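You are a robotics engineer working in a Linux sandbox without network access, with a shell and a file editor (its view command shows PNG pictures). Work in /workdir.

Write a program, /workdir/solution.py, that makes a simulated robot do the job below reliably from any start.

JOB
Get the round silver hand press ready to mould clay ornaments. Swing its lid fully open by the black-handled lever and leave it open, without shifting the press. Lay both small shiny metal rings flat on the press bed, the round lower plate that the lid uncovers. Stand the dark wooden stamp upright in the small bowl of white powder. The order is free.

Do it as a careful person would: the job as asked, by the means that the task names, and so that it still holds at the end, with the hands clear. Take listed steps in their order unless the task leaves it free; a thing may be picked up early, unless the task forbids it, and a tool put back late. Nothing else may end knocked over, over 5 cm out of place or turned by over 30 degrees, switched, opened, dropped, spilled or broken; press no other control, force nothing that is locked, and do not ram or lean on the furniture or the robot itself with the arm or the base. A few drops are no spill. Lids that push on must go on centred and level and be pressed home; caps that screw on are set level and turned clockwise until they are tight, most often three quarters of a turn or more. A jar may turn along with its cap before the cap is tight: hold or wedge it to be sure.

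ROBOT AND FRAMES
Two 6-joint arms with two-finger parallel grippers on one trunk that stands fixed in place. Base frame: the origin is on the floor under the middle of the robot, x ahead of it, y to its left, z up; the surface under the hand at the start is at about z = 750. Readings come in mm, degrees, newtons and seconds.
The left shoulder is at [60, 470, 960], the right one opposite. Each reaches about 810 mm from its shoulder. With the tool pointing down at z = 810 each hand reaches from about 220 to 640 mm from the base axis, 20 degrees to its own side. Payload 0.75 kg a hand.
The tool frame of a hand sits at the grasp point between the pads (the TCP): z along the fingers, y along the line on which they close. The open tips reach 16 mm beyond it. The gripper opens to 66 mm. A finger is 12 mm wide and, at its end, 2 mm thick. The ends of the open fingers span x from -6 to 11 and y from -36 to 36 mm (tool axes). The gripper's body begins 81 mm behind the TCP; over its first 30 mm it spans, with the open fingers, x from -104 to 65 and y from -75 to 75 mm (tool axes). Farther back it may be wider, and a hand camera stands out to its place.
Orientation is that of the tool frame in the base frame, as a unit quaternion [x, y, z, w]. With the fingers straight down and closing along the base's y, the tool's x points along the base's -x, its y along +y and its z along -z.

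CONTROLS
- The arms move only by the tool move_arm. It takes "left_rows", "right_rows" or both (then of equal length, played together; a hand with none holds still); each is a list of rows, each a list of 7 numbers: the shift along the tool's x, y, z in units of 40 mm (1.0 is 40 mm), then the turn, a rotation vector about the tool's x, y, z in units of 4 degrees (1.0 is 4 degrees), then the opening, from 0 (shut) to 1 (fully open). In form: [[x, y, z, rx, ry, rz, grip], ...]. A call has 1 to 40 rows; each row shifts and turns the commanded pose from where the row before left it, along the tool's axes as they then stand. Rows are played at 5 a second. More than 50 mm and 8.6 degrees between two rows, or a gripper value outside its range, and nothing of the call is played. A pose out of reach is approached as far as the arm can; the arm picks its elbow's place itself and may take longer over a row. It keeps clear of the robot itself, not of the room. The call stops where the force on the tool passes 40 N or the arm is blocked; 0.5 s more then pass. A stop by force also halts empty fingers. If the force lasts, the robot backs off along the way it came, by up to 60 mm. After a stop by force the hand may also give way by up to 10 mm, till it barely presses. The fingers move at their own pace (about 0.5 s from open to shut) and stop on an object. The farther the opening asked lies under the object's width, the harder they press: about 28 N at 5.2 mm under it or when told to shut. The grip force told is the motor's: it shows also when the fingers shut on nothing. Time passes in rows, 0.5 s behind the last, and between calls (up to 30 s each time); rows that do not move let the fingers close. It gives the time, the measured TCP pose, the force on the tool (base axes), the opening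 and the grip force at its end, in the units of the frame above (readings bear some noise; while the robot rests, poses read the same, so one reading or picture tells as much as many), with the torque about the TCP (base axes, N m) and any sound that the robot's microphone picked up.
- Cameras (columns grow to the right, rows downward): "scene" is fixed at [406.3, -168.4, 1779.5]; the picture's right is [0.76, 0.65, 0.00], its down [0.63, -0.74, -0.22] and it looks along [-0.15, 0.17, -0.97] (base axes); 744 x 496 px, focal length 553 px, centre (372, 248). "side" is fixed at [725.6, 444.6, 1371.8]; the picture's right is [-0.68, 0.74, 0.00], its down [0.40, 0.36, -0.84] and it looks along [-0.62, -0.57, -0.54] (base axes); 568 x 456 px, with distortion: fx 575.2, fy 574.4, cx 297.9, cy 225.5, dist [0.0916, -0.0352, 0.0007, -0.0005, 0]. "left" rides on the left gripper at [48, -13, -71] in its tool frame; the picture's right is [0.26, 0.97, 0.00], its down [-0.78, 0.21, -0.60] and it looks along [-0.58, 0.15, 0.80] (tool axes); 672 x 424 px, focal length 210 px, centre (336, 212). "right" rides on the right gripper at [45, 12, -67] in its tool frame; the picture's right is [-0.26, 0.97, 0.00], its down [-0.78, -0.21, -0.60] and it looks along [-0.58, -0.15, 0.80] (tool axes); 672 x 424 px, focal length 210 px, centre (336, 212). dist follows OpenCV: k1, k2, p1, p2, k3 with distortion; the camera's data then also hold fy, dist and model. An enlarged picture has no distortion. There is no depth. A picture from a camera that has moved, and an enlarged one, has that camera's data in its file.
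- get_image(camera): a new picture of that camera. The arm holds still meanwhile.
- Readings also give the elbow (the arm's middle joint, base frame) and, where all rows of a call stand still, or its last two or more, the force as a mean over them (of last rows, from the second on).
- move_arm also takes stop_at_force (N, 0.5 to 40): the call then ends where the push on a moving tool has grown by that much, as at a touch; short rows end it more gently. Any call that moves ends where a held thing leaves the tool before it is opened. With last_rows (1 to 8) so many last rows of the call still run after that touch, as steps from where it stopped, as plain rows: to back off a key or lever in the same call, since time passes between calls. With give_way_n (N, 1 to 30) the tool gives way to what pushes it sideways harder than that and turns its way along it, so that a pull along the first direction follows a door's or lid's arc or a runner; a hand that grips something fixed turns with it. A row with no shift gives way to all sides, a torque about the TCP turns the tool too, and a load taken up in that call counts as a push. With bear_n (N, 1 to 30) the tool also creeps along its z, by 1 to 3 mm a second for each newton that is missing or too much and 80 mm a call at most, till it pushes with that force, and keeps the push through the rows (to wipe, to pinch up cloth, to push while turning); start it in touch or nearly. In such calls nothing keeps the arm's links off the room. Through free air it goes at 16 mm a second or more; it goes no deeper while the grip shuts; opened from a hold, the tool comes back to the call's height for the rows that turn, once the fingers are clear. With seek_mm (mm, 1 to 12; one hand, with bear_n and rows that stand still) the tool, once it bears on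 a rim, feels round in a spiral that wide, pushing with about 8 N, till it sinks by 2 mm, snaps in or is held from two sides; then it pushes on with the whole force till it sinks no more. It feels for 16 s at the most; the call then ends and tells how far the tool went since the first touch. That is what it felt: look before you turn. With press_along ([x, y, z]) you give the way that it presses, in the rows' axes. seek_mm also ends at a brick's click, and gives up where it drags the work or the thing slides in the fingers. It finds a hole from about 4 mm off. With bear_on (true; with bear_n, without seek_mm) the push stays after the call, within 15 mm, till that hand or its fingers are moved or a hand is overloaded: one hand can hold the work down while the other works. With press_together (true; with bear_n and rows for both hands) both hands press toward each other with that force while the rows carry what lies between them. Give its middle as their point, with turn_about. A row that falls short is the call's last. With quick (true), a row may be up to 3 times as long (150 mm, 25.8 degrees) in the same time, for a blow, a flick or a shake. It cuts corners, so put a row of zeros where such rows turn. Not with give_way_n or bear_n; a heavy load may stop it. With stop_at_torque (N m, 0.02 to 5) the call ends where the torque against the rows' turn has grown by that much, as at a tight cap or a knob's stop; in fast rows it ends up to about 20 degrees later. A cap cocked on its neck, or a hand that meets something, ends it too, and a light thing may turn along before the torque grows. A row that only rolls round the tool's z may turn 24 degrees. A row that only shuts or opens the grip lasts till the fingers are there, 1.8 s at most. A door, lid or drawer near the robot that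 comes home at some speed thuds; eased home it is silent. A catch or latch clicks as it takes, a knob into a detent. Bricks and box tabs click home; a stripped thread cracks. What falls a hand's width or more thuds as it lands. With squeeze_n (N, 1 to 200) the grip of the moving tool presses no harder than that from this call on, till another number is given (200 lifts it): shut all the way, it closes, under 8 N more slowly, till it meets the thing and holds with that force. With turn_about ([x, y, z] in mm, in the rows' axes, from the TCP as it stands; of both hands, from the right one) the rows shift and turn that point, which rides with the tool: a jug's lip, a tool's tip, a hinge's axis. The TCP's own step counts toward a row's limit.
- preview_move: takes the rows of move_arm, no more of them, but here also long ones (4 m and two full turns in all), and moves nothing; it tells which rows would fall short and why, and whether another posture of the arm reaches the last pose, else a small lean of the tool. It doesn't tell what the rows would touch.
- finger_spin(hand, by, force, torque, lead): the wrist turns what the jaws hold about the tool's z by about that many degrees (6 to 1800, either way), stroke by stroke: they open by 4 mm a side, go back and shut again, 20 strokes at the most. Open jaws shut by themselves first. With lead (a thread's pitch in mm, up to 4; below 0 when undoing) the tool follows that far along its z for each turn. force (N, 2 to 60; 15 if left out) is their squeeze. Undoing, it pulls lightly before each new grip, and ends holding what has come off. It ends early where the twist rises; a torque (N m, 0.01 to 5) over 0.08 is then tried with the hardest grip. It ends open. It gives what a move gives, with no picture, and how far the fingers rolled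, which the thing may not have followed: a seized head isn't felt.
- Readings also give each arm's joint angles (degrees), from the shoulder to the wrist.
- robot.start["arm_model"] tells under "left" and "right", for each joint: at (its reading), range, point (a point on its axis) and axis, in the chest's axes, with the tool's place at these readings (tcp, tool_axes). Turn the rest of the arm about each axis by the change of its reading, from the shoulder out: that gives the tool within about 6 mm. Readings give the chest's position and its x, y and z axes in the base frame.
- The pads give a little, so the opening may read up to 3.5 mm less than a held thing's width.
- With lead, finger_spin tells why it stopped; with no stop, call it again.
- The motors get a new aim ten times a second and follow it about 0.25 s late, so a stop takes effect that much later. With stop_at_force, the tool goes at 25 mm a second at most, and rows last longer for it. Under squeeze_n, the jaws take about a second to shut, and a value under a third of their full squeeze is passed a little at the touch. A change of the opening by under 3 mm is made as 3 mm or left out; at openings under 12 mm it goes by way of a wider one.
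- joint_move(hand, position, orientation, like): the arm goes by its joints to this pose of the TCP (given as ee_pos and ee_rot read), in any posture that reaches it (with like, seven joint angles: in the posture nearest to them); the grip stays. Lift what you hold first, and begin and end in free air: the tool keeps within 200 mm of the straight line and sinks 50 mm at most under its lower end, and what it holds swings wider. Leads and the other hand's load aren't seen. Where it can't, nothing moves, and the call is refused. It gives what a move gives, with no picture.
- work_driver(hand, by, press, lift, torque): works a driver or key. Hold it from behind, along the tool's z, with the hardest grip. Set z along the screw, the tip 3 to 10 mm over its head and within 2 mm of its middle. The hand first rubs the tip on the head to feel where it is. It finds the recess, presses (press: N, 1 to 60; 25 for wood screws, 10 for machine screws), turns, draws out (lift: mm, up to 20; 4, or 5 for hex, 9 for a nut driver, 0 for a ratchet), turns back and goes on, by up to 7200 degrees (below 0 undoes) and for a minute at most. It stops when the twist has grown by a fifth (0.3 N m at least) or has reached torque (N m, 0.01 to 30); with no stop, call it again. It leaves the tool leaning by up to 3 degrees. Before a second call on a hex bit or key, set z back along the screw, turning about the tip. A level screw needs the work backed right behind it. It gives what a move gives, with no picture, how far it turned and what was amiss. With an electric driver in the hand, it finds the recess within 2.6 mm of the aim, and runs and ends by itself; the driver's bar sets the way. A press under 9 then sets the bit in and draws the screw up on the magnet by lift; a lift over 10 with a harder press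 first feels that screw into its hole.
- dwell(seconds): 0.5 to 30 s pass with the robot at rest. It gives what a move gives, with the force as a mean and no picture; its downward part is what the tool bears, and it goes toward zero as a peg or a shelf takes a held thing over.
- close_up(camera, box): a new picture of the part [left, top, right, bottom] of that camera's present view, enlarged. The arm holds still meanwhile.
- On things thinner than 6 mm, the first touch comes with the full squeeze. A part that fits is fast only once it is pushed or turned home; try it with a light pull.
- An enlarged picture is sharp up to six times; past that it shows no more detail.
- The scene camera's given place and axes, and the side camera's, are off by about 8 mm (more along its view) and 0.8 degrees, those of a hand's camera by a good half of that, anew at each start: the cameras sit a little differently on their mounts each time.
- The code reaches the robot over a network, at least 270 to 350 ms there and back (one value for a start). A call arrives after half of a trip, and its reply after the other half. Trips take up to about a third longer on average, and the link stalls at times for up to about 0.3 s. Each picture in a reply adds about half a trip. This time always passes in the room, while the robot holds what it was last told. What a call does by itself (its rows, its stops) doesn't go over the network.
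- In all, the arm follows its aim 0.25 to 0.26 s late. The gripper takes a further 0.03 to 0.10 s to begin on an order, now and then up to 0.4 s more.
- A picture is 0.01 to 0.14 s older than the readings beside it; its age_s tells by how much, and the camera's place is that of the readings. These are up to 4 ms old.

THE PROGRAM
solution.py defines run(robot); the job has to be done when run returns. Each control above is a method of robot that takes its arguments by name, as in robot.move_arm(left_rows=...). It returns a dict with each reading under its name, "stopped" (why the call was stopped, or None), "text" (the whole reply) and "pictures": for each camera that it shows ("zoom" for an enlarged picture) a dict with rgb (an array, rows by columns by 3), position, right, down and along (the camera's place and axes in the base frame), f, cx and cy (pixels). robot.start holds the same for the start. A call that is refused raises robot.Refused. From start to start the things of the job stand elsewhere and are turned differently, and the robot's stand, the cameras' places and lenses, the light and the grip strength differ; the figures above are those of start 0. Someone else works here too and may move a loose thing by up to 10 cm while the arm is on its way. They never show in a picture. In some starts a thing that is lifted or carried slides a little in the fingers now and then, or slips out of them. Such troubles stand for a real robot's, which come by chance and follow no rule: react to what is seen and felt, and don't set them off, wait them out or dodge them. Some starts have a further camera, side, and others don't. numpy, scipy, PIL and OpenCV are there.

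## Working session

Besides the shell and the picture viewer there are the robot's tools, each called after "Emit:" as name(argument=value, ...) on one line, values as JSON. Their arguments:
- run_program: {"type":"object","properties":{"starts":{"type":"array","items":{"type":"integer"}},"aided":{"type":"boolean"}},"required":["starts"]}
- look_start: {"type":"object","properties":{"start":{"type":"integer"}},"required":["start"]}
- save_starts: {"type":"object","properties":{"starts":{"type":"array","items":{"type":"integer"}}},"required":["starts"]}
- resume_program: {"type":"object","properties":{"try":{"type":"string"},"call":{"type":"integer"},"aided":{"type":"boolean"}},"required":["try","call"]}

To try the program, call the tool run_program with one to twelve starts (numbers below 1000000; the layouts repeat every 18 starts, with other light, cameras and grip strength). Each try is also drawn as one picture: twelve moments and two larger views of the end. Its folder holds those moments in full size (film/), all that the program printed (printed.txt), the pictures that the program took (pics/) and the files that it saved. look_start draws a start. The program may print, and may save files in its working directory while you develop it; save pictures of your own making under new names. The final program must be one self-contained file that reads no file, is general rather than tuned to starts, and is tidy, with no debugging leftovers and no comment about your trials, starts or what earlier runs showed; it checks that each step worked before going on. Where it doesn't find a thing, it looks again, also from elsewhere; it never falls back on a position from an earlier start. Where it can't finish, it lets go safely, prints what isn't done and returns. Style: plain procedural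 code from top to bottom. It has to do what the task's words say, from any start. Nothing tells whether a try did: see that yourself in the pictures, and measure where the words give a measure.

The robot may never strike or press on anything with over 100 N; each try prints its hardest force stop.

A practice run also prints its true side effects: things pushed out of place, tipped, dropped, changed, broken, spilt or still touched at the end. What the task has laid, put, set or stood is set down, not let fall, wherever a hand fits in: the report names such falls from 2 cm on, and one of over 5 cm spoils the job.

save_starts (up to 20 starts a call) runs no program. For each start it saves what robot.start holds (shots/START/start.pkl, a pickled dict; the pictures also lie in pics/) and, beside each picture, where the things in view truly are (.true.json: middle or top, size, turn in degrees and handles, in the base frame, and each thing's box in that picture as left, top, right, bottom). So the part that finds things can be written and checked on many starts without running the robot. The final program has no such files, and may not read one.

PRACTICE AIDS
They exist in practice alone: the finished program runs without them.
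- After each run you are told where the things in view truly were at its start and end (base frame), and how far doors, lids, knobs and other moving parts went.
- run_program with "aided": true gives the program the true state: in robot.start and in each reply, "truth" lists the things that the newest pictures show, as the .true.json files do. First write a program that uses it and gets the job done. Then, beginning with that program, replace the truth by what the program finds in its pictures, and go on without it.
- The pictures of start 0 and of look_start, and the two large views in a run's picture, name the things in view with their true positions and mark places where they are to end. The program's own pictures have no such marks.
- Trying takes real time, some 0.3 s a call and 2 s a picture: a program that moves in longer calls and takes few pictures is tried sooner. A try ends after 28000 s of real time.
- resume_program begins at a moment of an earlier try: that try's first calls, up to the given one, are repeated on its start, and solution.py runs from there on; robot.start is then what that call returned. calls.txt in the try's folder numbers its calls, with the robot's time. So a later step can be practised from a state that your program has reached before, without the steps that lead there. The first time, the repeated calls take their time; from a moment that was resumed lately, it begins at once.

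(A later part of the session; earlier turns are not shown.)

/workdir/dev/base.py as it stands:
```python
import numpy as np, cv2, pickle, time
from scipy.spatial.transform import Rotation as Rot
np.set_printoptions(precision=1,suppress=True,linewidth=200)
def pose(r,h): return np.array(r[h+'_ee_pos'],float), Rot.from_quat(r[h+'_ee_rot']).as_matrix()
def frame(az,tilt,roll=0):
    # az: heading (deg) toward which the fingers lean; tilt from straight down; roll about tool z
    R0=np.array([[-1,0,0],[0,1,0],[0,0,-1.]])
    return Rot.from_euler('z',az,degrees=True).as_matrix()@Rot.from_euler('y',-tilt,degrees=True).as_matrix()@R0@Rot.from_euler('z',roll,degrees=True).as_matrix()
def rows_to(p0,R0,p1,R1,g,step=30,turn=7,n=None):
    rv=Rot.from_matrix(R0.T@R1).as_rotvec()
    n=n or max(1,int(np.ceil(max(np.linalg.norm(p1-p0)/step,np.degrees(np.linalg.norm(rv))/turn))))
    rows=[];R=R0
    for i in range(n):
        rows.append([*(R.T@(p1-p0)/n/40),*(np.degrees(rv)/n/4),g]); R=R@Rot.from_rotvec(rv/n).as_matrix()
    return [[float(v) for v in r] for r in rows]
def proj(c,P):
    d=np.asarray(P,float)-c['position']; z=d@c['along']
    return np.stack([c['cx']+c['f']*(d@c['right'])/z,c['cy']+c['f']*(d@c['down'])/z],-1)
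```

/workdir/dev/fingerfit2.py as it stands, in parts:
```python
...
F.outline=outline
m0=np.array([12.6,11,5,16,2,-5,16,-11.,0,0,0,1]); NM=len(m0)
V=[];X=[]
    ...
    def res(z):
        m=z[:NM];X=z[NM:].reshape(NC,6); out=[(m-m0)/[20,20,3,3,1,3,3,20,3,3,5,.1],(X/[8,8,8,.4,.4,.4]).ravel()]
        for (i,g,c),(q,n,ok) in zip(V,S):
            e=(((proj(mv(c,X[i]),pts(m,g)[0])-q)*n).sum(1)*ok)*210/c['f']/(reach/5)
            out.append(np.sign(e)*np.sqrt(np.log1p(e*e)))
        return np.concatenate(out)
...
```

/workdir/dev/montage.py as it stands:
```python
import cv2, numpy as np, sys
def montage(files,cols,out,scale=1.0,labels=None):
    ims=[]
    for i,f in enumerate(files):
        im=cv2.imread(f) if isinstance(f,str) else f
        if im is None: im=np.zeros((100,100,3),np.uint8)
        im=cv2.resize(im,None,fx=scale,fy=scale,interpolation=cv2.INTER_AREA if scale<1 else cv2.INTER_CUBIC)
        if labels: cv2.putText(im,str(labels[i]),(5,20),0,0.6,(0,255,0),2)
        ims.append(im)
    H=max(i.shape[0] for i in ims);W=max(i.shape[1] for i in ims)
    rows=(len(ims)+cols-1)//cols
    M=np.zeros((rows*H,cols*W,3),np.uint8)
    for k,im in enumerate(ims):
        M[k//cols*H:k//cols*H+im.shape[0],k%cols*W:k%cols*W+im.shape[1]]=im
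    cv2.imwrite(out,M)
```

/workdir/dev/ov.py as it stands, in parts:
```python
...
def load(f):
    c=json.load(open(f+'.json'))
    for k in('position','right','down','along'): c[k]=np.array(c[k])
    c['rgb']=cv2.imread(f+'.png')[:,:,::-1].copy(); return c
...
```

View /workdir/dev/m1.png

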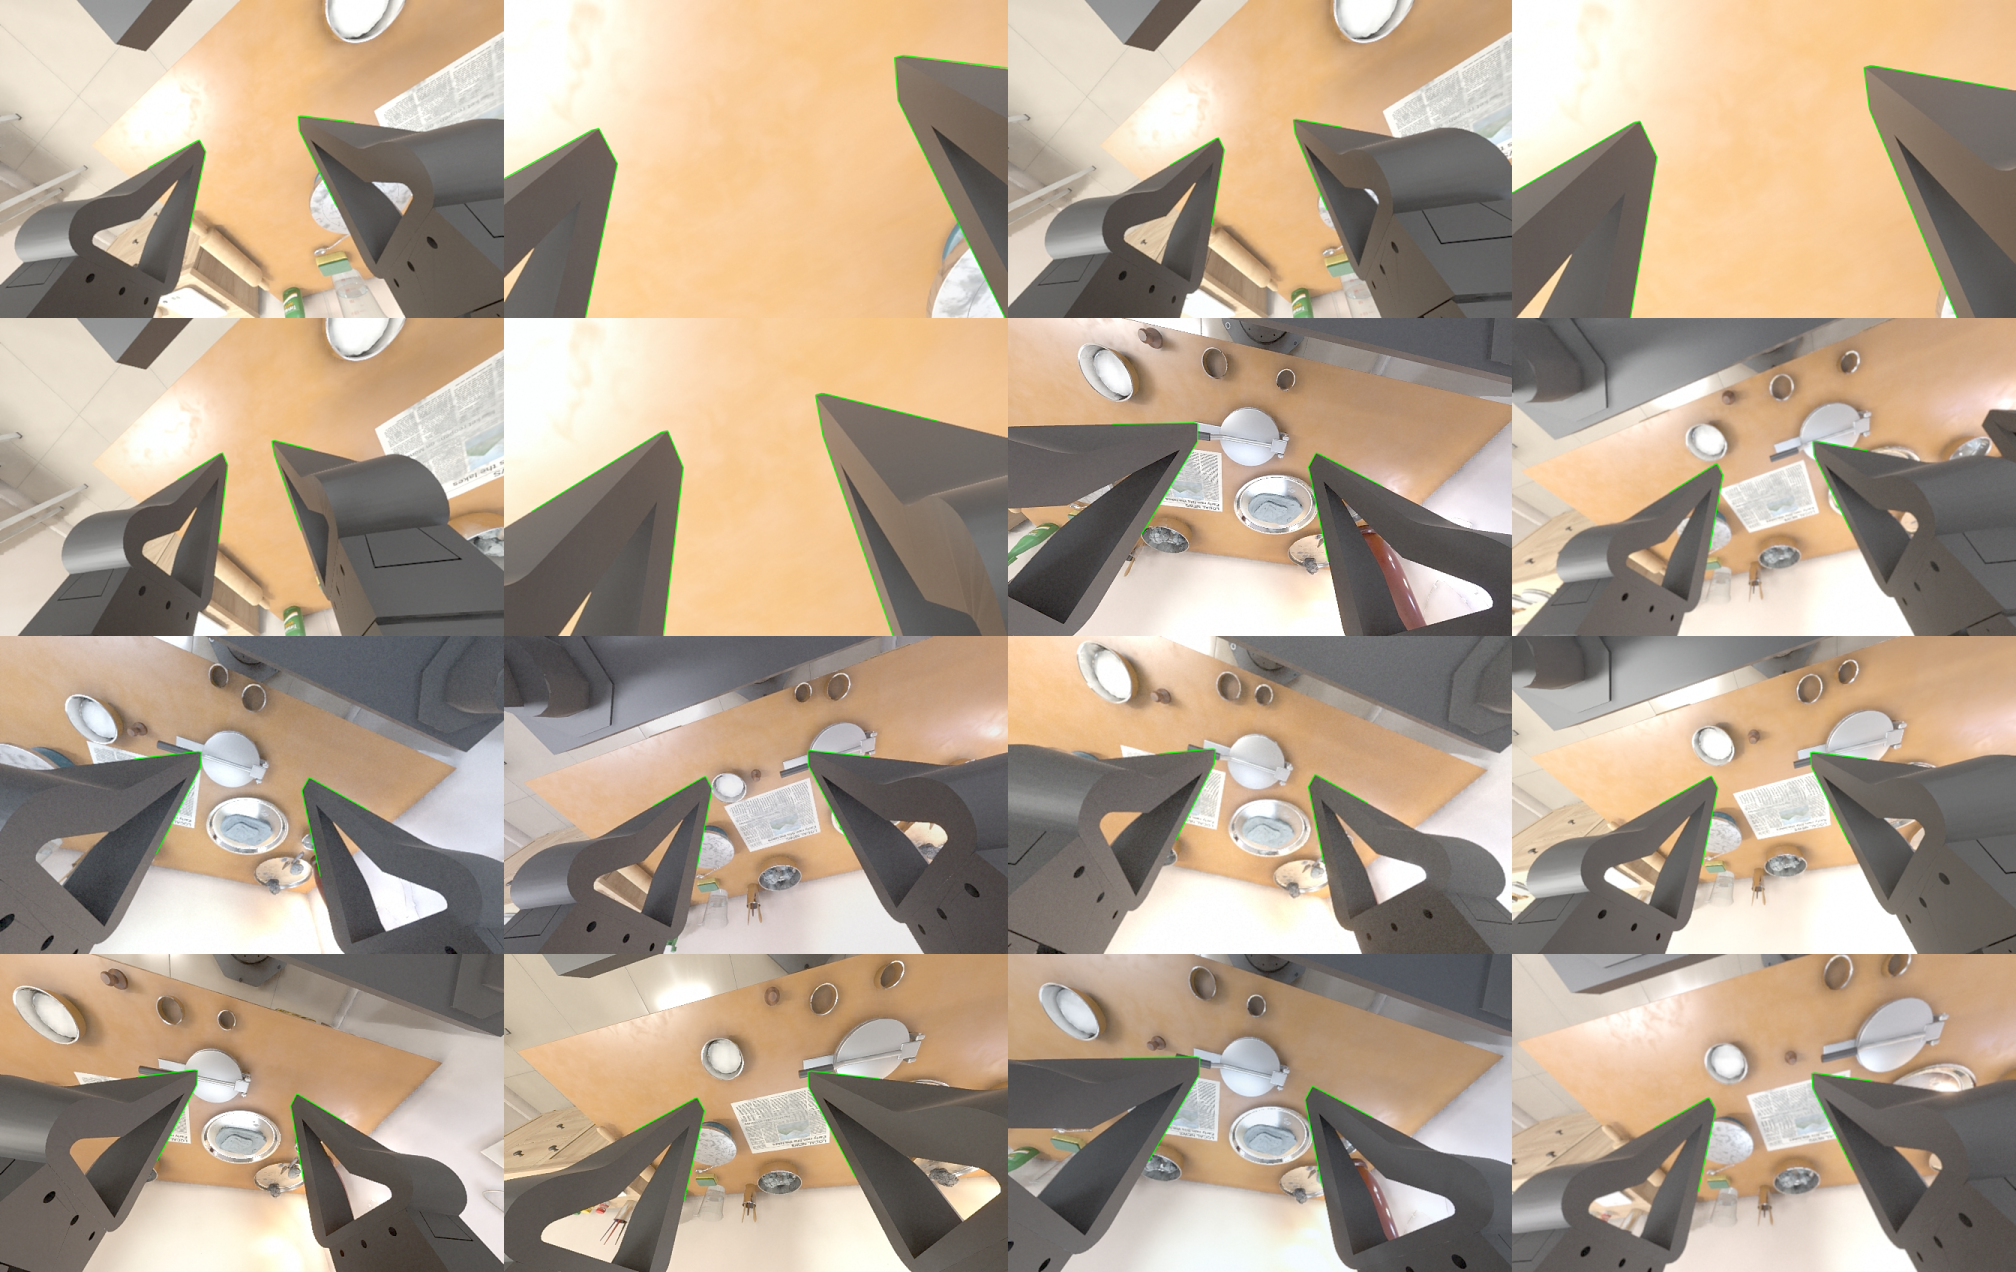

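```bash
cd /workdir; sed -i 's/\[20,20,3,3,1,3,3,20,3,3,5,.1\]/[20,20,3,.05,1,3,3,20,3,3,5,.0001]/; s/^m0=np.array(\[12.6,11,5,16,2,-5,16,-11.,0,0,0,1\])/m0=np.array([13,15.5,6.5,16,1.7,-3.5,16,-20.,0.3,0.3,4.8,1])/' dev/fingerfit2.py; python3 dev/fingerfit2.py | (head -6; tail -1)
cat > dev/kin.py <<'E'
import sys; sys.path.insert(0,'dev')
from base import *
s=pickle.load(open('shots/0/start.pkl','rb'))
def fk(m,q):
    M=np.eye(3); t=np.zeros(3)
    for a,p,d in zip(m['axis'],m['point'],np.radians(np.array(q)-m['at'])):
        R=Rot.from_rotvec(np.array(a)*d).as_matrix(); p=np.array(p)
        t=t+M@(p-R@p); M=M@R
    return M@m['tcp']+t+[0,0,960], M@np.array(m['tool_axes']).T
if __name__=='__main__':
  for h in('left','right'):
    m=s['arm_model'][h]
    print(h,fk(m,m['at']),pose(s,h))
    print(fk(m,[0,0,0,90,0,0,0])); print(fk(m,[0,0,0,90,0,90,0])); print(fk(m,[0,0,0,2,0,0,0]))
  print(fk(s['arm_model']['right'],[30.7, 25.1, 0.0, 105.4, 39.9, 42.4, -88.2]),np.array([410,-165,850])+[-3.2,1.6,-12.3])
  print(fk(s['arm_model']['right'],[71.3, 47.1, 0.0, 50.8, -0.5, 69.5, 0.2]),np.array([256,101,912])+[-1.3,-2.3,-27.8])
E
python3 dev/kin.py
```

```text
8 [13.21, 15.87, 7.31, 16.0, 2.18, -2.58, 16.43, -19.24, -0.09, 0.06, 4.59, 1.0] 0.1429597446262414
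6 [13.4, 13.82, 7.3, 16.0, 0.95, -2.72, 15.6, -18.74, 0.35, 0.18, 4.46, 1.0] 0.16828949235641283
5 [13.27, 13.83, 7.2, 16.0, 0.79, -2.9, 15.38, -18.68, 0.63, 0.34, 4.51, 1.0] 0.15828396581105927
3 [13.1, 13.98, 6.96, 16.01, 1.16, -3.04, 15.18, -19.05, 0.83, 0.45, 4.78, 1.0] 0.1076350204901173
2 [13.0, 14.19, 6.87, 16.01, 1.31, -3.15, 15.17, -19.52, 0.93, 0.55, 5.07, 1.0] 0.0465692353255384
2 [12.98, 14.39, 6.83, 16.0, 1.6, -3.15, 15.33, -19.42, 0.85, 0.52, 4.98, 1.0] 0.0329166001009931
[-0.2 -0.5 -2.6 -0.  -0.  -0. ] [4.4 2.8 4.4 0.3 0.3 0.4] [ 0.1 -0.3 -2.  -0.2 -0.  -0.2] [-0.5 -0.7 -3.2  0.1  0.   0.2]
left (array([ 283.7,   64.1, 1126.7]), array([[-1.,  0., -0.],
       [ 0.,  1.,  0.],
       [ 0.,  0., -1.]])) (array([ 283.6,   64.1, 1126.6]), array([[-1.,  0., -0.],
       [ 0.,  1.,  0.],
       [ 0.,  0., -1.]]))
(array([ 619.4,  469.9, 1260. ]), array([[ 0.,  0.,  1.],
       [-0.,  1., -0.],
       [-1., -0.,  0.]]))
(array([ 419.6,  469.9, 1060.2]), array([[-1., -0.,  0.],
       [-0.,  1., -0.],
       [-0., -0., -1.]]))
(array([ 136.9,  469.9, 1759.6]), array([[ 1.,  0.,  0.],
       [-0.,  1., -0.],
       [-0.,  0.,  1.]]))
right (array([ 263.8, -120.5, 1127.6]), array([[-1.,  0., -0.],
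       [ 0.,  1., -0.],
       [ 0., -0., -1.]])) (array([ 264.1, -120.6, 1127.7]), array([[-1.,  0., -0.],
       [ 0.,  1., -0.],
       [ 0., -0., -1.]]))
(array([ 619.2, -470. , 1260.2]), array([[ 0., -0.,  1.],
       [ 0.,  1.,  0.],
       [-1.,  0.,  0.]]))
(array([ 419.7, -470. , 1060.3]), array([[-1.,  0.,  0.],
       [ 0.,  1.,  0.],
       [-0.,  0., -1.]]))
(array([ 136.8, -470. , 1759.4]), array([[ 1., -0.,  0.],
       [ 0.,  1.,  0.],
       [-0.,  0.,  1.]]))
(array([ 406.6, -163.6,  837.4]), array([[ 0. , -1. , -0. ],
       [-0.9, -0. ,  0.5],
       [-0.5,  0. , -0.9]])) [ 406.8 -163.4  837.7]
(array([254.2,  98.9, 884.6]), array([[-0.3, -0.9,  0.1],
       [-0.9,  0.3,  0.2],
       [-0.2, -0. , -1. ]])) [254.7  98.7 884.2]
```

```bash
cd /workdir; cat >> dev/base.py <<'E'
class Arm:
    def __init__(s,robot):
        s.robot=robot; s.last=robot.start; s.cmd={h:pose(robot.start,h) for h in('left','right')}; s.g={'left':1,'right':1}; s.T={}; s.log=[]; s.upd(robot.start)
    def upd(s,r):
        for t in r.get('truth',[]): s.T[t['name']]=t
    def go(s,h,p,R,g=None,quiet=False,**k):
        p=np.array(p,float); g=s.g[h] if g is None else g; s.g[h]=g
        rows=rows_to(*s.cmd[h],p,R,g,step=k.pop('step',30),turn=k.pop('turn',7),n=k.pop('n',None))+[[0,0,0,0,0,0,g]]*k.pop('rest',0)
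        r=s.robot.move_arm(**{h+'_rows':rows},**k); s.cmd[h]=(p,R); s.last=r
        q,Q=pose(r,h)
        if not quiet: print(h,'cmd',p,'err',q-p,np.degrees(Rot.from_matrix(Q@R.T).as_rotvec()),'F',r[h+'_ft_force'],'op',r[h+'_opening'],r[h+'_gripper_force'],r['stopped'],'t',r['time'],[l for l in r['text'].split('\n') if 'sound' in l or 'hear' in l])
        return r
    def settle(s,h,p,R,n=3,tol=1.5):
        for i in range(n):
            e=np.array(p)-pose(s.last,h)[0]
            if np.linalg.norm(e)<tol: break
            s.go(h,s.cmd[h][0]+e,R)
    def pic(s,cam,box=None):
        r=s.robot.close_up(camera=cam,box=box) if box else s.robot.get_image(camera=cam)
        s.upd(r); c=r['pictures']['zoom' if box else cam]
        s.log.append((cam,{k:v for k,v in s.last.items() if k not in('pictures','truth')},dict(s.cmd),c,dict(s.T))); return c
E
cat dev/base.py > solution.py; cat >> solution.py <<'E'
def run(robot):
    A=Arm(robot); T=A.T
    A.go('left',[330,380,1100],frame(-15,0))
    H=np.array(T['press lid']['handles'][0]); P=np.array(T['press lid']['pivot'])
    A.go('right',H+[0,0,120],frame(90,0))
    A.go('right',H+[0,0,50],frame(90,0)); A.settle('right',H+[0,0,50],frame(90,0)); A.pic('right')
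    A.go('right',A.cmd['right'][0]-[0,0,45],frame(90,0),step=15); A.settle('right',H+[0,0,5],frame(90,0)); A.pic('right')
    A.go('right',*A.cmd['right'],0,n=4); A.pic('right')
    def st():
        A.pic('scene'); print('   lid',T['press lid']['now'],T['press lid']['handles'],T['press bed'], 'tcp',A.last['right_ee_pos'])
    st()
    c0=A.cmd['right'][0]
    for th in range(5,56,5):
        d=Rot.from_euler('x',-th,degrees=True).apply(H-P)+P-H
        A.go('right',c0+d,frame(90,0),step=10,rest=2); st()
    A.pic('right')
    A.go('right',*A.cmd['right'],0.5,n=4); st()
    robot.dwell(seconds=2); st()
    A.pic('right'); A.pic('side')
    pickle.dump(A.log,open('log.pkl','wb'))
E
```

```text
(no output)
```

Emit:
run_program(starts=[0], aided=true)

```text
start 0: the program ran to its end; ended at 51 s after 44 calls; force stops 0; side effects: none; picture: runs/004_start0/film.png
truly, at the start (base frame, mm): press lid middle [410.0, 28.0, 786.0], turned to -0.0 degrees (shut 0.0, open 105.0); small ring form middle [256.0, 101.0, 762.0], turned -167.0 degrees; press bed top [410.0, 40.0, 771.0], turned 0.0 degrees; middle ring form middle [254.0, -59.0, 762.0], turned -120.0 degrees; flower clay stamp middle [233.0, -192.0, 773.0], turned 11.0 degrees; chalk bowl top [317.0, -297.0, 754.0], turned 106.0 degrees; hand press middle [410.0, 12.0, 771.0], turned 0.0 degrees; chalk powder bowl middle [317.0, -297.0, 768.0], turned 106.0 degrees
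truly, at the end (base frame, mm): press lid middle [408.0, 25.0, 786.0], turned to -0.0 degrees (shut 0.0, open 105.0); small ring form middle [256.0, 101.0, 762.0], turned -167.0 degrees; press bed top [409.0, 37.0, 771.0], turned -2.0 degrees; middle ring form middle [254.0, -59.0, 762.0], turned -120.0 degrees; flower clay stamp middle [233.0, -192.0, 773.0], turned 11.0 degrees; chalk bowl top [317.0, -297.0, 754.0], turned 106.0 degrees; hand press middle [408.0, 9.0, 771.0], turned -2.0 degrees; newspaper sheet middle [625.0, -195.0, 750.0], its own corners [[482.0, -42.0, 750.0], [499.0, -362.0, 751.0], [768.0, -348.0, 750.0], [751.0, -28.0, 751.0]], 100% lying open; chalk powder bowl middle [317.0, -297.0, 768.0], turned 106.0 degrees; small clay slab middle [680.0, 156.0, 774.0]; wide steel plate middle [671.0, 176.0, 759.0], turned -90.0 degrees; large clay slab middle [682.0, 174.0, 761.0]; small steel bowl middle [618.0, 448.0, 768.0], turned -90.0 degrees
truly, parts that move: press lid turns from 0 (shut) to 105 (open) degrees: -0 at the start, -0 to 46.7 on the way, -0 at the end; left table drawer slides from 0 (shut) to 320 (open) mm: 0 at the start, 0 to 0 on the way, 0 at the end; right table drawer slides from 0 (shut) to 320 (open) mm: 0 at the start, 0 to 0 on the way, 0 at the end; wheel head turns from 0 (shut) to 360 (open) degrees: 0 at the start, 0 to 0 on the way, 0 at the end
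9.4] op 19.2 27.6 None t 28.3 []
   lid 14.8 [[404.0, -92.0, 871.0]] {'name': 'press bed', 'top': [408.0, 39.0, 771.0], 'size': [110.0, 110.0], 'yaw': -2.0} tcp [407.9, -94.4, 869.8]
right cmd [410.1 -76.  912.1] err [  0.6  -6.6 -16.2] [-1.9  1.4  0. ] F [-6.6, -10.8, -7.2] op 19.0 28.4 None t 30.7 []
   lid 21.8 [[407.0, -79.0, 898.0]] {'name': 'press bed', 'top': [409.0, 39.0, 771.0], 'size': [110.0, 110.0], 'yaw': -1.0} tcp [410.7, -82.6, 895.9]
right cmd [410.1 -64.3 929.6] err [-0.8 -0.5 -2.4] [-0.1  0.2  0. ] F [-16.8, -18.8, -9.0] op 18.5 27.7 None t 33.0 []
   lid 31.1 [[405.0, -60.0, 931.0]] {'name': 'press bed', 'top': [409.0, 37.0, 771.0], 'size': [110.0, 110.0], 'yaw': -2.0} tcp [409.3, -64.8, 927.2]
right cmd [410.1 -51.2 946.1] err [-0.1 -1.1 -3.5] [-0.1  0.2  0.1] F [-18.1, -21.7, -9.6] op 18.2 28.1 None t 35.4 []
   lid 35.9 [[406.0, -47.0, 946.0]] {'name': 'press bed', 'top': [409.0, 37.0, 771.0], 'size': [110.0, 110.0], 'yaw': -2.0} tcp [410.0, -52.3, 942.6]
right cmd [410.1 -36.6 961.3] err [ 0.4 -0.9 -3.6] [-0.2  0.3 -0.2] F [-19.9, -24.6, -12.4] op 18.2 28.2 None t 37.8 []
   lid 41.1 [[406.0, -32.0, 962.0]] {'name': 'press bed', 'top': [409.0, 37.0, 771.0], 'size': [110.0, 110.0], 'yaw': -2.0} tcp [410.5, -37.5, 957.7]
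right cmd [410.1 -20.8 975.2] err [-1.7 -2.3 -4.4] [-0.3  0.2 -0.1] F [-6.0, -6.0, -3.5] op 18.2 27.9 None t 40.1 []
   lid 46.7 [[407.0, -14.0, 977.0]] {'name': 'press bed', 'top': [409.0, 37.0, 771.0], 'size': [110.0, 110.0], 'yaw': -2.0} tcp [408.4, -23.1, 970.8]
right cmd [410.1  -3.9 987.7] err [ -1.7 -19.2 -16.9] [-0.3  0.2 -0.1] F [-5.6, -4.6, -2.4] op 18.2 28.3 None t 41.7 []
   lid 46.7 [[407.0, -14.0, 977.0]] {'name': 'press bed', 'top': [409.0, 37.0, 771.0], 'size': [110.0, 110.0], 'yaw': -2.0} tcp [408.4, -23.1, 970.8]
right cmd [410.1  14.1 998.6] err [ -1.  -37.8 -27.6] [-0.3  0.2 -0.2] F [-2.3, -4.8, -4.0] op 18.2 27.9 None t 43.2 []
   lid 46.7 [[407.0, -14.0, 977.0]] {'name': 'press bed', 'top': [409.0, 37.0, 771.0], 'size': [110.0, 110.0], 'yaw': -2.0} tcp [409.1, -23.7, 971.0]
right cmd [410.1  14.1 998.6] err [ -1.  -38.  -26.6] [-0.2  0.2 -0.3] F [2.8, 1.8, 2.1] op 33.0 0.1 None t 46.0 ['heard: thud']
   lid -0.0 [[404.0, -108.0, 810.0]] {'name': 'press bed', 'top': [409.0, 37.0, 771.0], 'size': [110.0, 110.0], 'yaw': -2.0} tcp [409.1, -23.9, 972.0]
   lid -0.0 [[404.0, -108.0, 810.0]] {'name': 'press bed', 'top': [409.0, 37.0, 771.0], 'size': [110.0, 110.0], 'yaw': -2.0} tcp [409.1, -23.9, 972.0]
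```

```bash
cd /workdir; cut -c1-220 runs/004_start0/printed.txt | sed "s/{'name': 'press bed', //; s/'size': .110.0, 110.0.,//"; python3 -c "
import sys; sys.path.insert(0,'dev')
from montage import *
import pickle
L=pickle.load(open('runs/004_start0/log.pkl','rb'))
ims=[l[3]['rgb'][:,:,::-1].copy() for l in L if l[0]!='scene']
montage(ims,3,'dev/m1.png',1)
"
```

```text
left cmd [ 330.  380. 1100.] err [-0.2  0.6 -4.7] [-0.7  0.7 -0.1] F [13.1, -4.8, 8.2] op 66.0 0.2 None t 2.9 []
right cmd [ 410. -105.  930.] err [-4.8  0.3  3.3] [ 0.   0.  -0.3] F [-13.4, -12.1, -1.1] op 66.0 0.1 None t 6.3 []
right cmd [ 410. -105.  860.] err [0.9 1.7 8. ] [ 0.5 -0.5 -0.2] F [1.1, 2.8, 5.0] op 66.0 0.1 None t 7.7 []
right cmd [ 409.1 -106.7  852. ] err [0.  1.5 6.3] [ 0.6 -0.5 -0.2] F [1.2, 2.4, 5.8] op 66.0 0.0 None t 8.8 []
right cmd [ 410.  -106.5  853.7] err [-1.4  1.1  3.5] [ 0.6 -0.4 -0.2] F [-11.4, -11.0, 0.7] op 66.0 0.1 None t 9.8 []
right cmd [ 411.4 -106.1  856.5] err [-2.9  0.5  2. ] [ 0.3 -0.3 -0.2] F [-13.2, -12.3, 0.1] op 66.0 0.1 None t 10.9 []
right cmd [ 411.4 -106.1  811.5] err [0.4 3.6 7.5] [ 0.5 -0.5 -0.2] F [1.9, 1.2, 4.9] op 66.0 0.1 None t 12.8 []
right cmd [ 409.6 -108.6  807.5] err [0.2 4.1 4.8] [ 0.5 -0.5 -0.2] F [2.5, 2.4, 5.3] op 66.0 0.0 None t 13.8 []
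right cmd [ 409.8 -109.1  810.2] err [-0.1  4.5  1.9] [ 0.6 -0.4 -0.2] F [0.1, 0.3, 2.6] op 66.0 0.0 None t 14.8 []
right cmd [ 410.1 -109.5  813.1] err [-1.4  4.2 -1. ] [ 0.2 -0.2 -0.2] F [-0.5, 0.3, -0.4] op 66.0 0.1 None t 15.9 []
right cmd [ 410.1 -109.5  813.1] err [-0.5  2.7 -1.1] [ 0.1 -0.2  0.6] F [2.6, 0.9, 0.9] op 20.8 28.1 None t 18.4 []
   lid 0.0 [[407.0, -105.0, 810.0]] 'top': [409.0, 40.0, 771.0],  'yaw': -1.0} tcp [409.6, -106.8, 812.0]
right cmd [ 410.1 -106.3  833.9] err [ -5.8  -1.  -16.8] [-1.2  1.2  1. ] F [-3.4, -0.8, -10.9] op 20.0 28.1 None t 21.3 []
   lid 1.5 [[401.0, -106.0, 817.0]] 'top': [408.0, 39.0, 771.0],  'yaw': -3.0} tcp [404.3, -107.3, 817.1]
right cmd [ 410.1 -101.3  854.4] err [ -5.5  -4.2 -25.1] [-1.9  2.   0.5] F [1.0, 1.0, -12.1] op 19.8 28.1 None t 23.6 []
   lid 4.4 [[401.0, -104.0, 829.0]] 'top': [408.0, 39.0, 771.0],  'yaw': -3.0} tcp [404.6, -105.5, 829.3]
right cmd [410.1 -94.6 874.3] err [ -4.7  -6.2 -23.8] [-2.3  2.3  0. ] F [-1.8, -4.0, -11.0] op 19.5 27.9 None t 26.0 []
   lid 9.7 [[402.0, -98.0, 851.0]] 'top': [408.0, 39.0, 771.0],  'yaw': -2.0} tcp [405.4, -100.8, 850.5]
right cmd [410.1 -86.1 893.6] err [ -2.2  -8.3 -23.8] [-2.4  2.1 -0.2] F [-1.9, -5.8, -9.4] op 19.2 27.6 None t 28.3 []
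   lid 14.8 [[404.0, -92.0, 871.0]] 'top': [408.0, 39.0, 771.0],  'yaw': -2.0} tcp [407.9, -94.4, 869.8]
right cmd [410.1 -76.  912.1] err [  0.6  -6.6 -16.2] [-1.9  1.4  0. ] F [-6.6, -10.8, -7.2] op 19.0 28.4 None t 30.7 []
   lid 21.8 [[407.0, -79.0, 898.0]] 'top': [409.0, 39.0, 771.0],  'yaw': -1.0} tcp [410.7, -82.6, 895.9]
right cmd [410.1 -64.3 929.6] err [-0.8 -0.5 -2.4] [-0.1  0.2  0. ] F [-16.8, -18.8, -9.0] op 18.5 27.7 None t 33.0 []
   lid 31.1 [[405.0, -60.0, 931.0]] 'top': [409.0, 37.0, 771.0],  'yaw': -2.0} tcp [409.3, -64.8, 927.2]
right cmd [410.1 -51.2 946.1] err [-0.1 -1.1 -3.5] [-0.1  0.2  0.1] F [-18.1, -21.7, -9.6] op 18.2 28.1 None t 35.4 []
   lid 35.9 [[406.0, -47.0, 946.0]] 'top': [409.0, 37.0, 771.0],  'yaw': -2.0} tcp [410.0, -52.3, 942.6]
right cmd [410.1 -36.6 961.3] err [ 0.4 -0.9 -3.6] [-0.2  0.3 -0.2] F [-19.9, -24.6, -12.4] op 18.2 28.2 None t 37.8 []
   lid 41.1 [[406.0, -32.0, 962.0]] 'top': [409.0, 37.0, 771.0],  'yaw': -2.0} tcp [410.5, -37.5, 957.7]
right cmd [410.1 -20.8 975.2] err [-1.7 -2.3 -4.4] [-0.3  0.2 -0.1] F [-6.0, -6.0, -3.5] op 18.2 27.9 None t 40.1 []
   lid 46.7 [[407.0, -14.0, 977.0]] 'top': [409.0, 37.0, 771.0],  'yaw': -2.0} tcp [408.4, -23.1, 970.8]
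right cmd [410.1  -3.9 987.7] err [ -1.7 -19.2 -16.9] [-0.3  0.2 -0.1] F [-5.6, -4.6, -2.4] op 18.2 28.3 None t 41.7 []
   lid 46.7 [[407.0, -14.0, 977.0]] 'top': [409.0, 37.0, 771.0],  'yaw': -2.0} tcp [408.4, -23.1, 970.8]
right cmd [410.1  14.1 998.6] err [ -1.  -37.8 -27.6] [-0.3  0.2 -0.2] F [-2.3, -4.8, -4.0] op 18.2 27.9 None t 43.2 []
   lid 46.7 [[407.0, -14.0, 977.0]] 'top': [409.0, 37.0, 771.0],  'yaw': -2.0} tcp [409.1, -23.7, 971.0]
right cmd [410.1  14.1 998.6] err [ -1.  -38.  -26.6] [-0.2  0.2 -0.3] F [2.8, 1.8, 2.1] op 33.0 0.1 None t 46.0 ['heard: thud']
   lid -0.0 [[404.0, -108.0, 810.0]] 'top': [409.0, 37.0, 771.0],  'yaw': -2.0} tcp [409.1, -23.9, 972.0]
   lid -0.0 [[404.0, -108.0, 810.0]] 'top': [409.0, 37.0, 771.0],  'yaw': -2.0} tcp [409.1, -23.9, 972.0]
```

View /workdir/dev/m1.png

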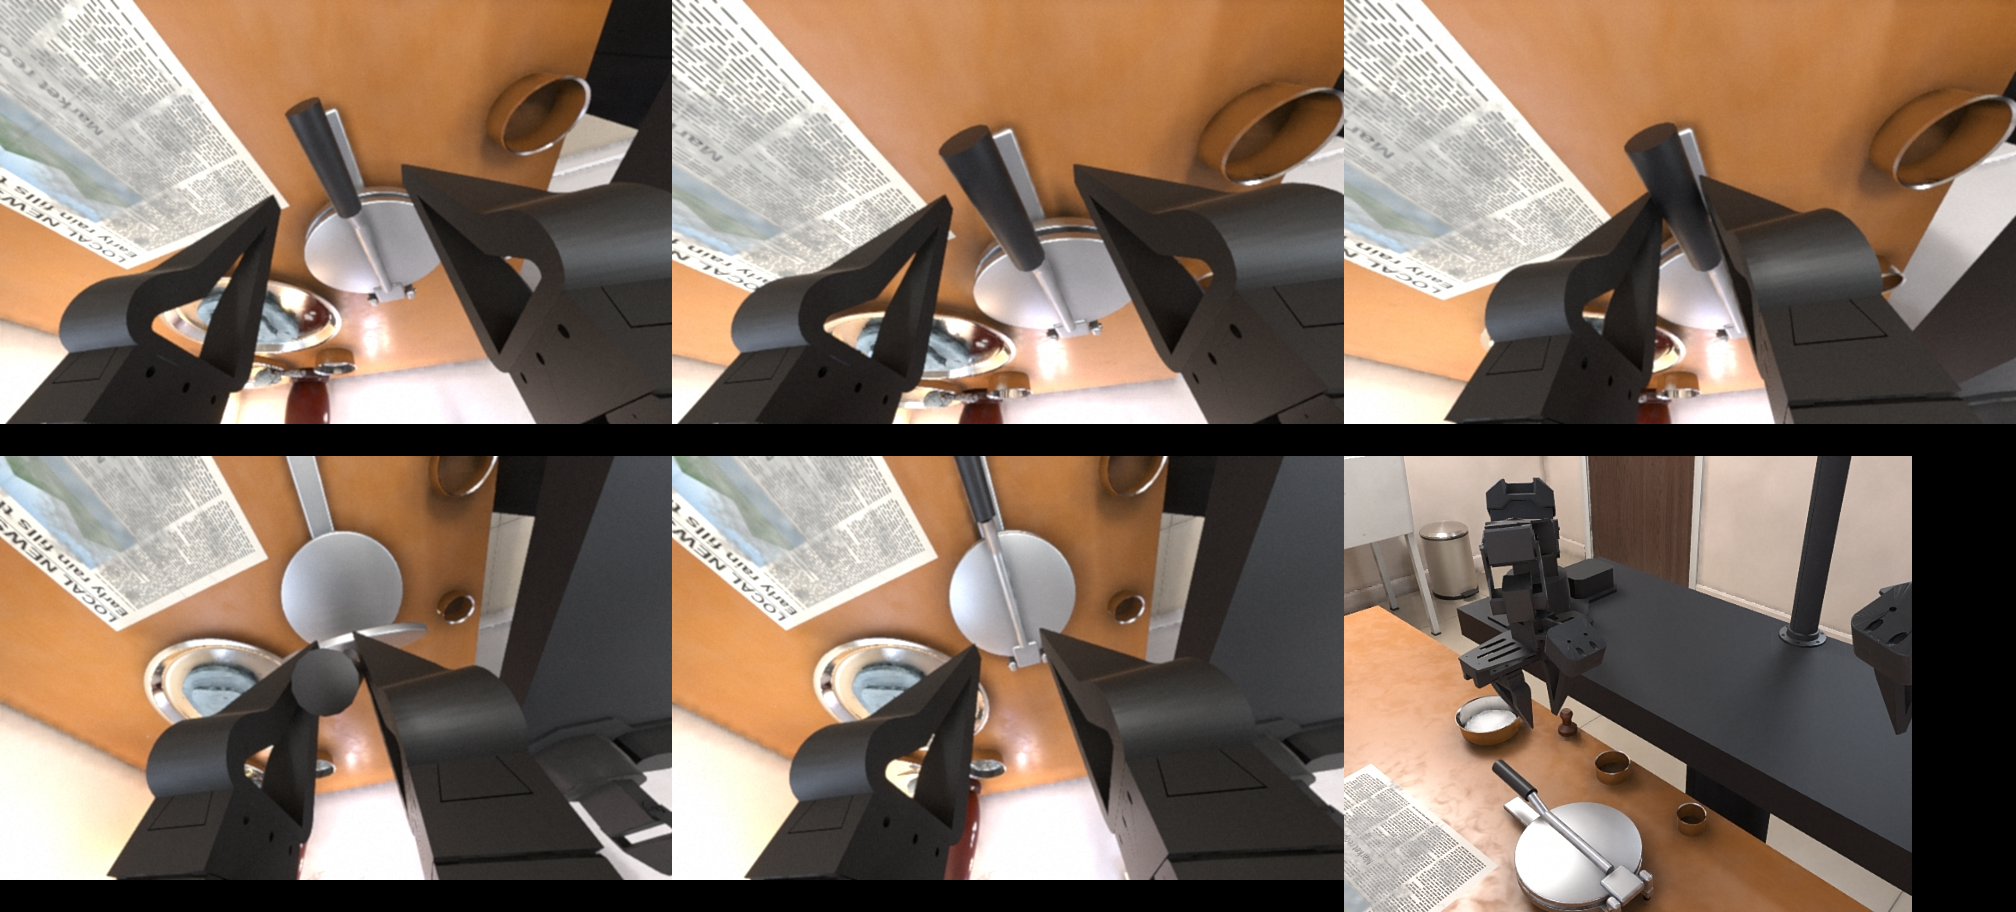

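```bash
cd /workdir; cat dev/base.py > solution.py; cat >> solution.py <<'E'
def aim(z,x):
    z=np.array(z,float); z/=np.linalg.norm(z); x=np.array(x,float); x-=z*(x@z); x/=np.linalg.norm(x)
    return np.stack([x,np.cross(z,x),z],1)
def run(robot):
    A=Arm(robot); T=A.T
    A.go('left',[330,380,1100],frame(-15,0))
    A.go('right',[330,-520,1100],frame(0,0))
    H=np.array(T['press lid']['handles'][0]); B=np.array(T['press bed']['top'])
    for cam in('scene','side'):
        c=A.pic(cam)
        for P,w in((H,60),(B,110),(T['small ring form']['centre'],35),(T['middle ring form']['centre'],40),(T['flower clay stamp']['centre'],35),(T['chalk powder bowl']['centre'],65)):
            u,v=proj(c,P); w=w*c['f']/np.linalg.norm(c['position']-P); Hh,W=c['rgb'].shape[:2]
            A.pic(cam,[int(max(0,u-w*1.3)),int(max(0,v-w)),int(min(W,u+w*1.3)),int(min(Hh,v+w))])
    for h,sg in(('right',1),('left',-1)):
        sh=np.array([60,-470*sg,960.])
        views=[((380,-200*sg,950),None,0),((330,-100*sg,930),None,15),((300,50*sg,950),None,25),((420,20*sg,950),None,30),((400,-50*sg,900),None,10),((300,-300*sg,900),None,0)]
        for p,az,t in views:
            d=np.array(p)-sh; az=np.degrees(np.arctan2(d[1],d[0]))
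            A.go(h,p,frame(az,t),rest=1); A.pic(h)
        A.go(h,[350,-100*sg,980],frame(30*sg,20),rest=1); A.pic(h)
        for p,z,x in(((350,-100*sg,950),(.7,0,-.7),(-1,0,0)),((350,-60*sg,920),(.7,0,-.7),(0,-sg,0)),((380,-30*sg,960),(.7,.4*sg,-.5),(0,-sg,-.5)),((350,-100*sg,950),(.7,0,-.7),(-1,0,0)),((350,-80*sg,930),(.7,0,-.7),(0,sg,0)),((350,-100*sg,950),(.7,0,-.7),(-1,0,0))):
            A.go(h,p,aim(z,x),rest=1); A.pic(h)
        A.go(h,[330,-400*sg,1100],frame(15*sg,0))
    pickle.dump(A.log,open('log.pkl','wb'))
E
```

```text
(no output)
```

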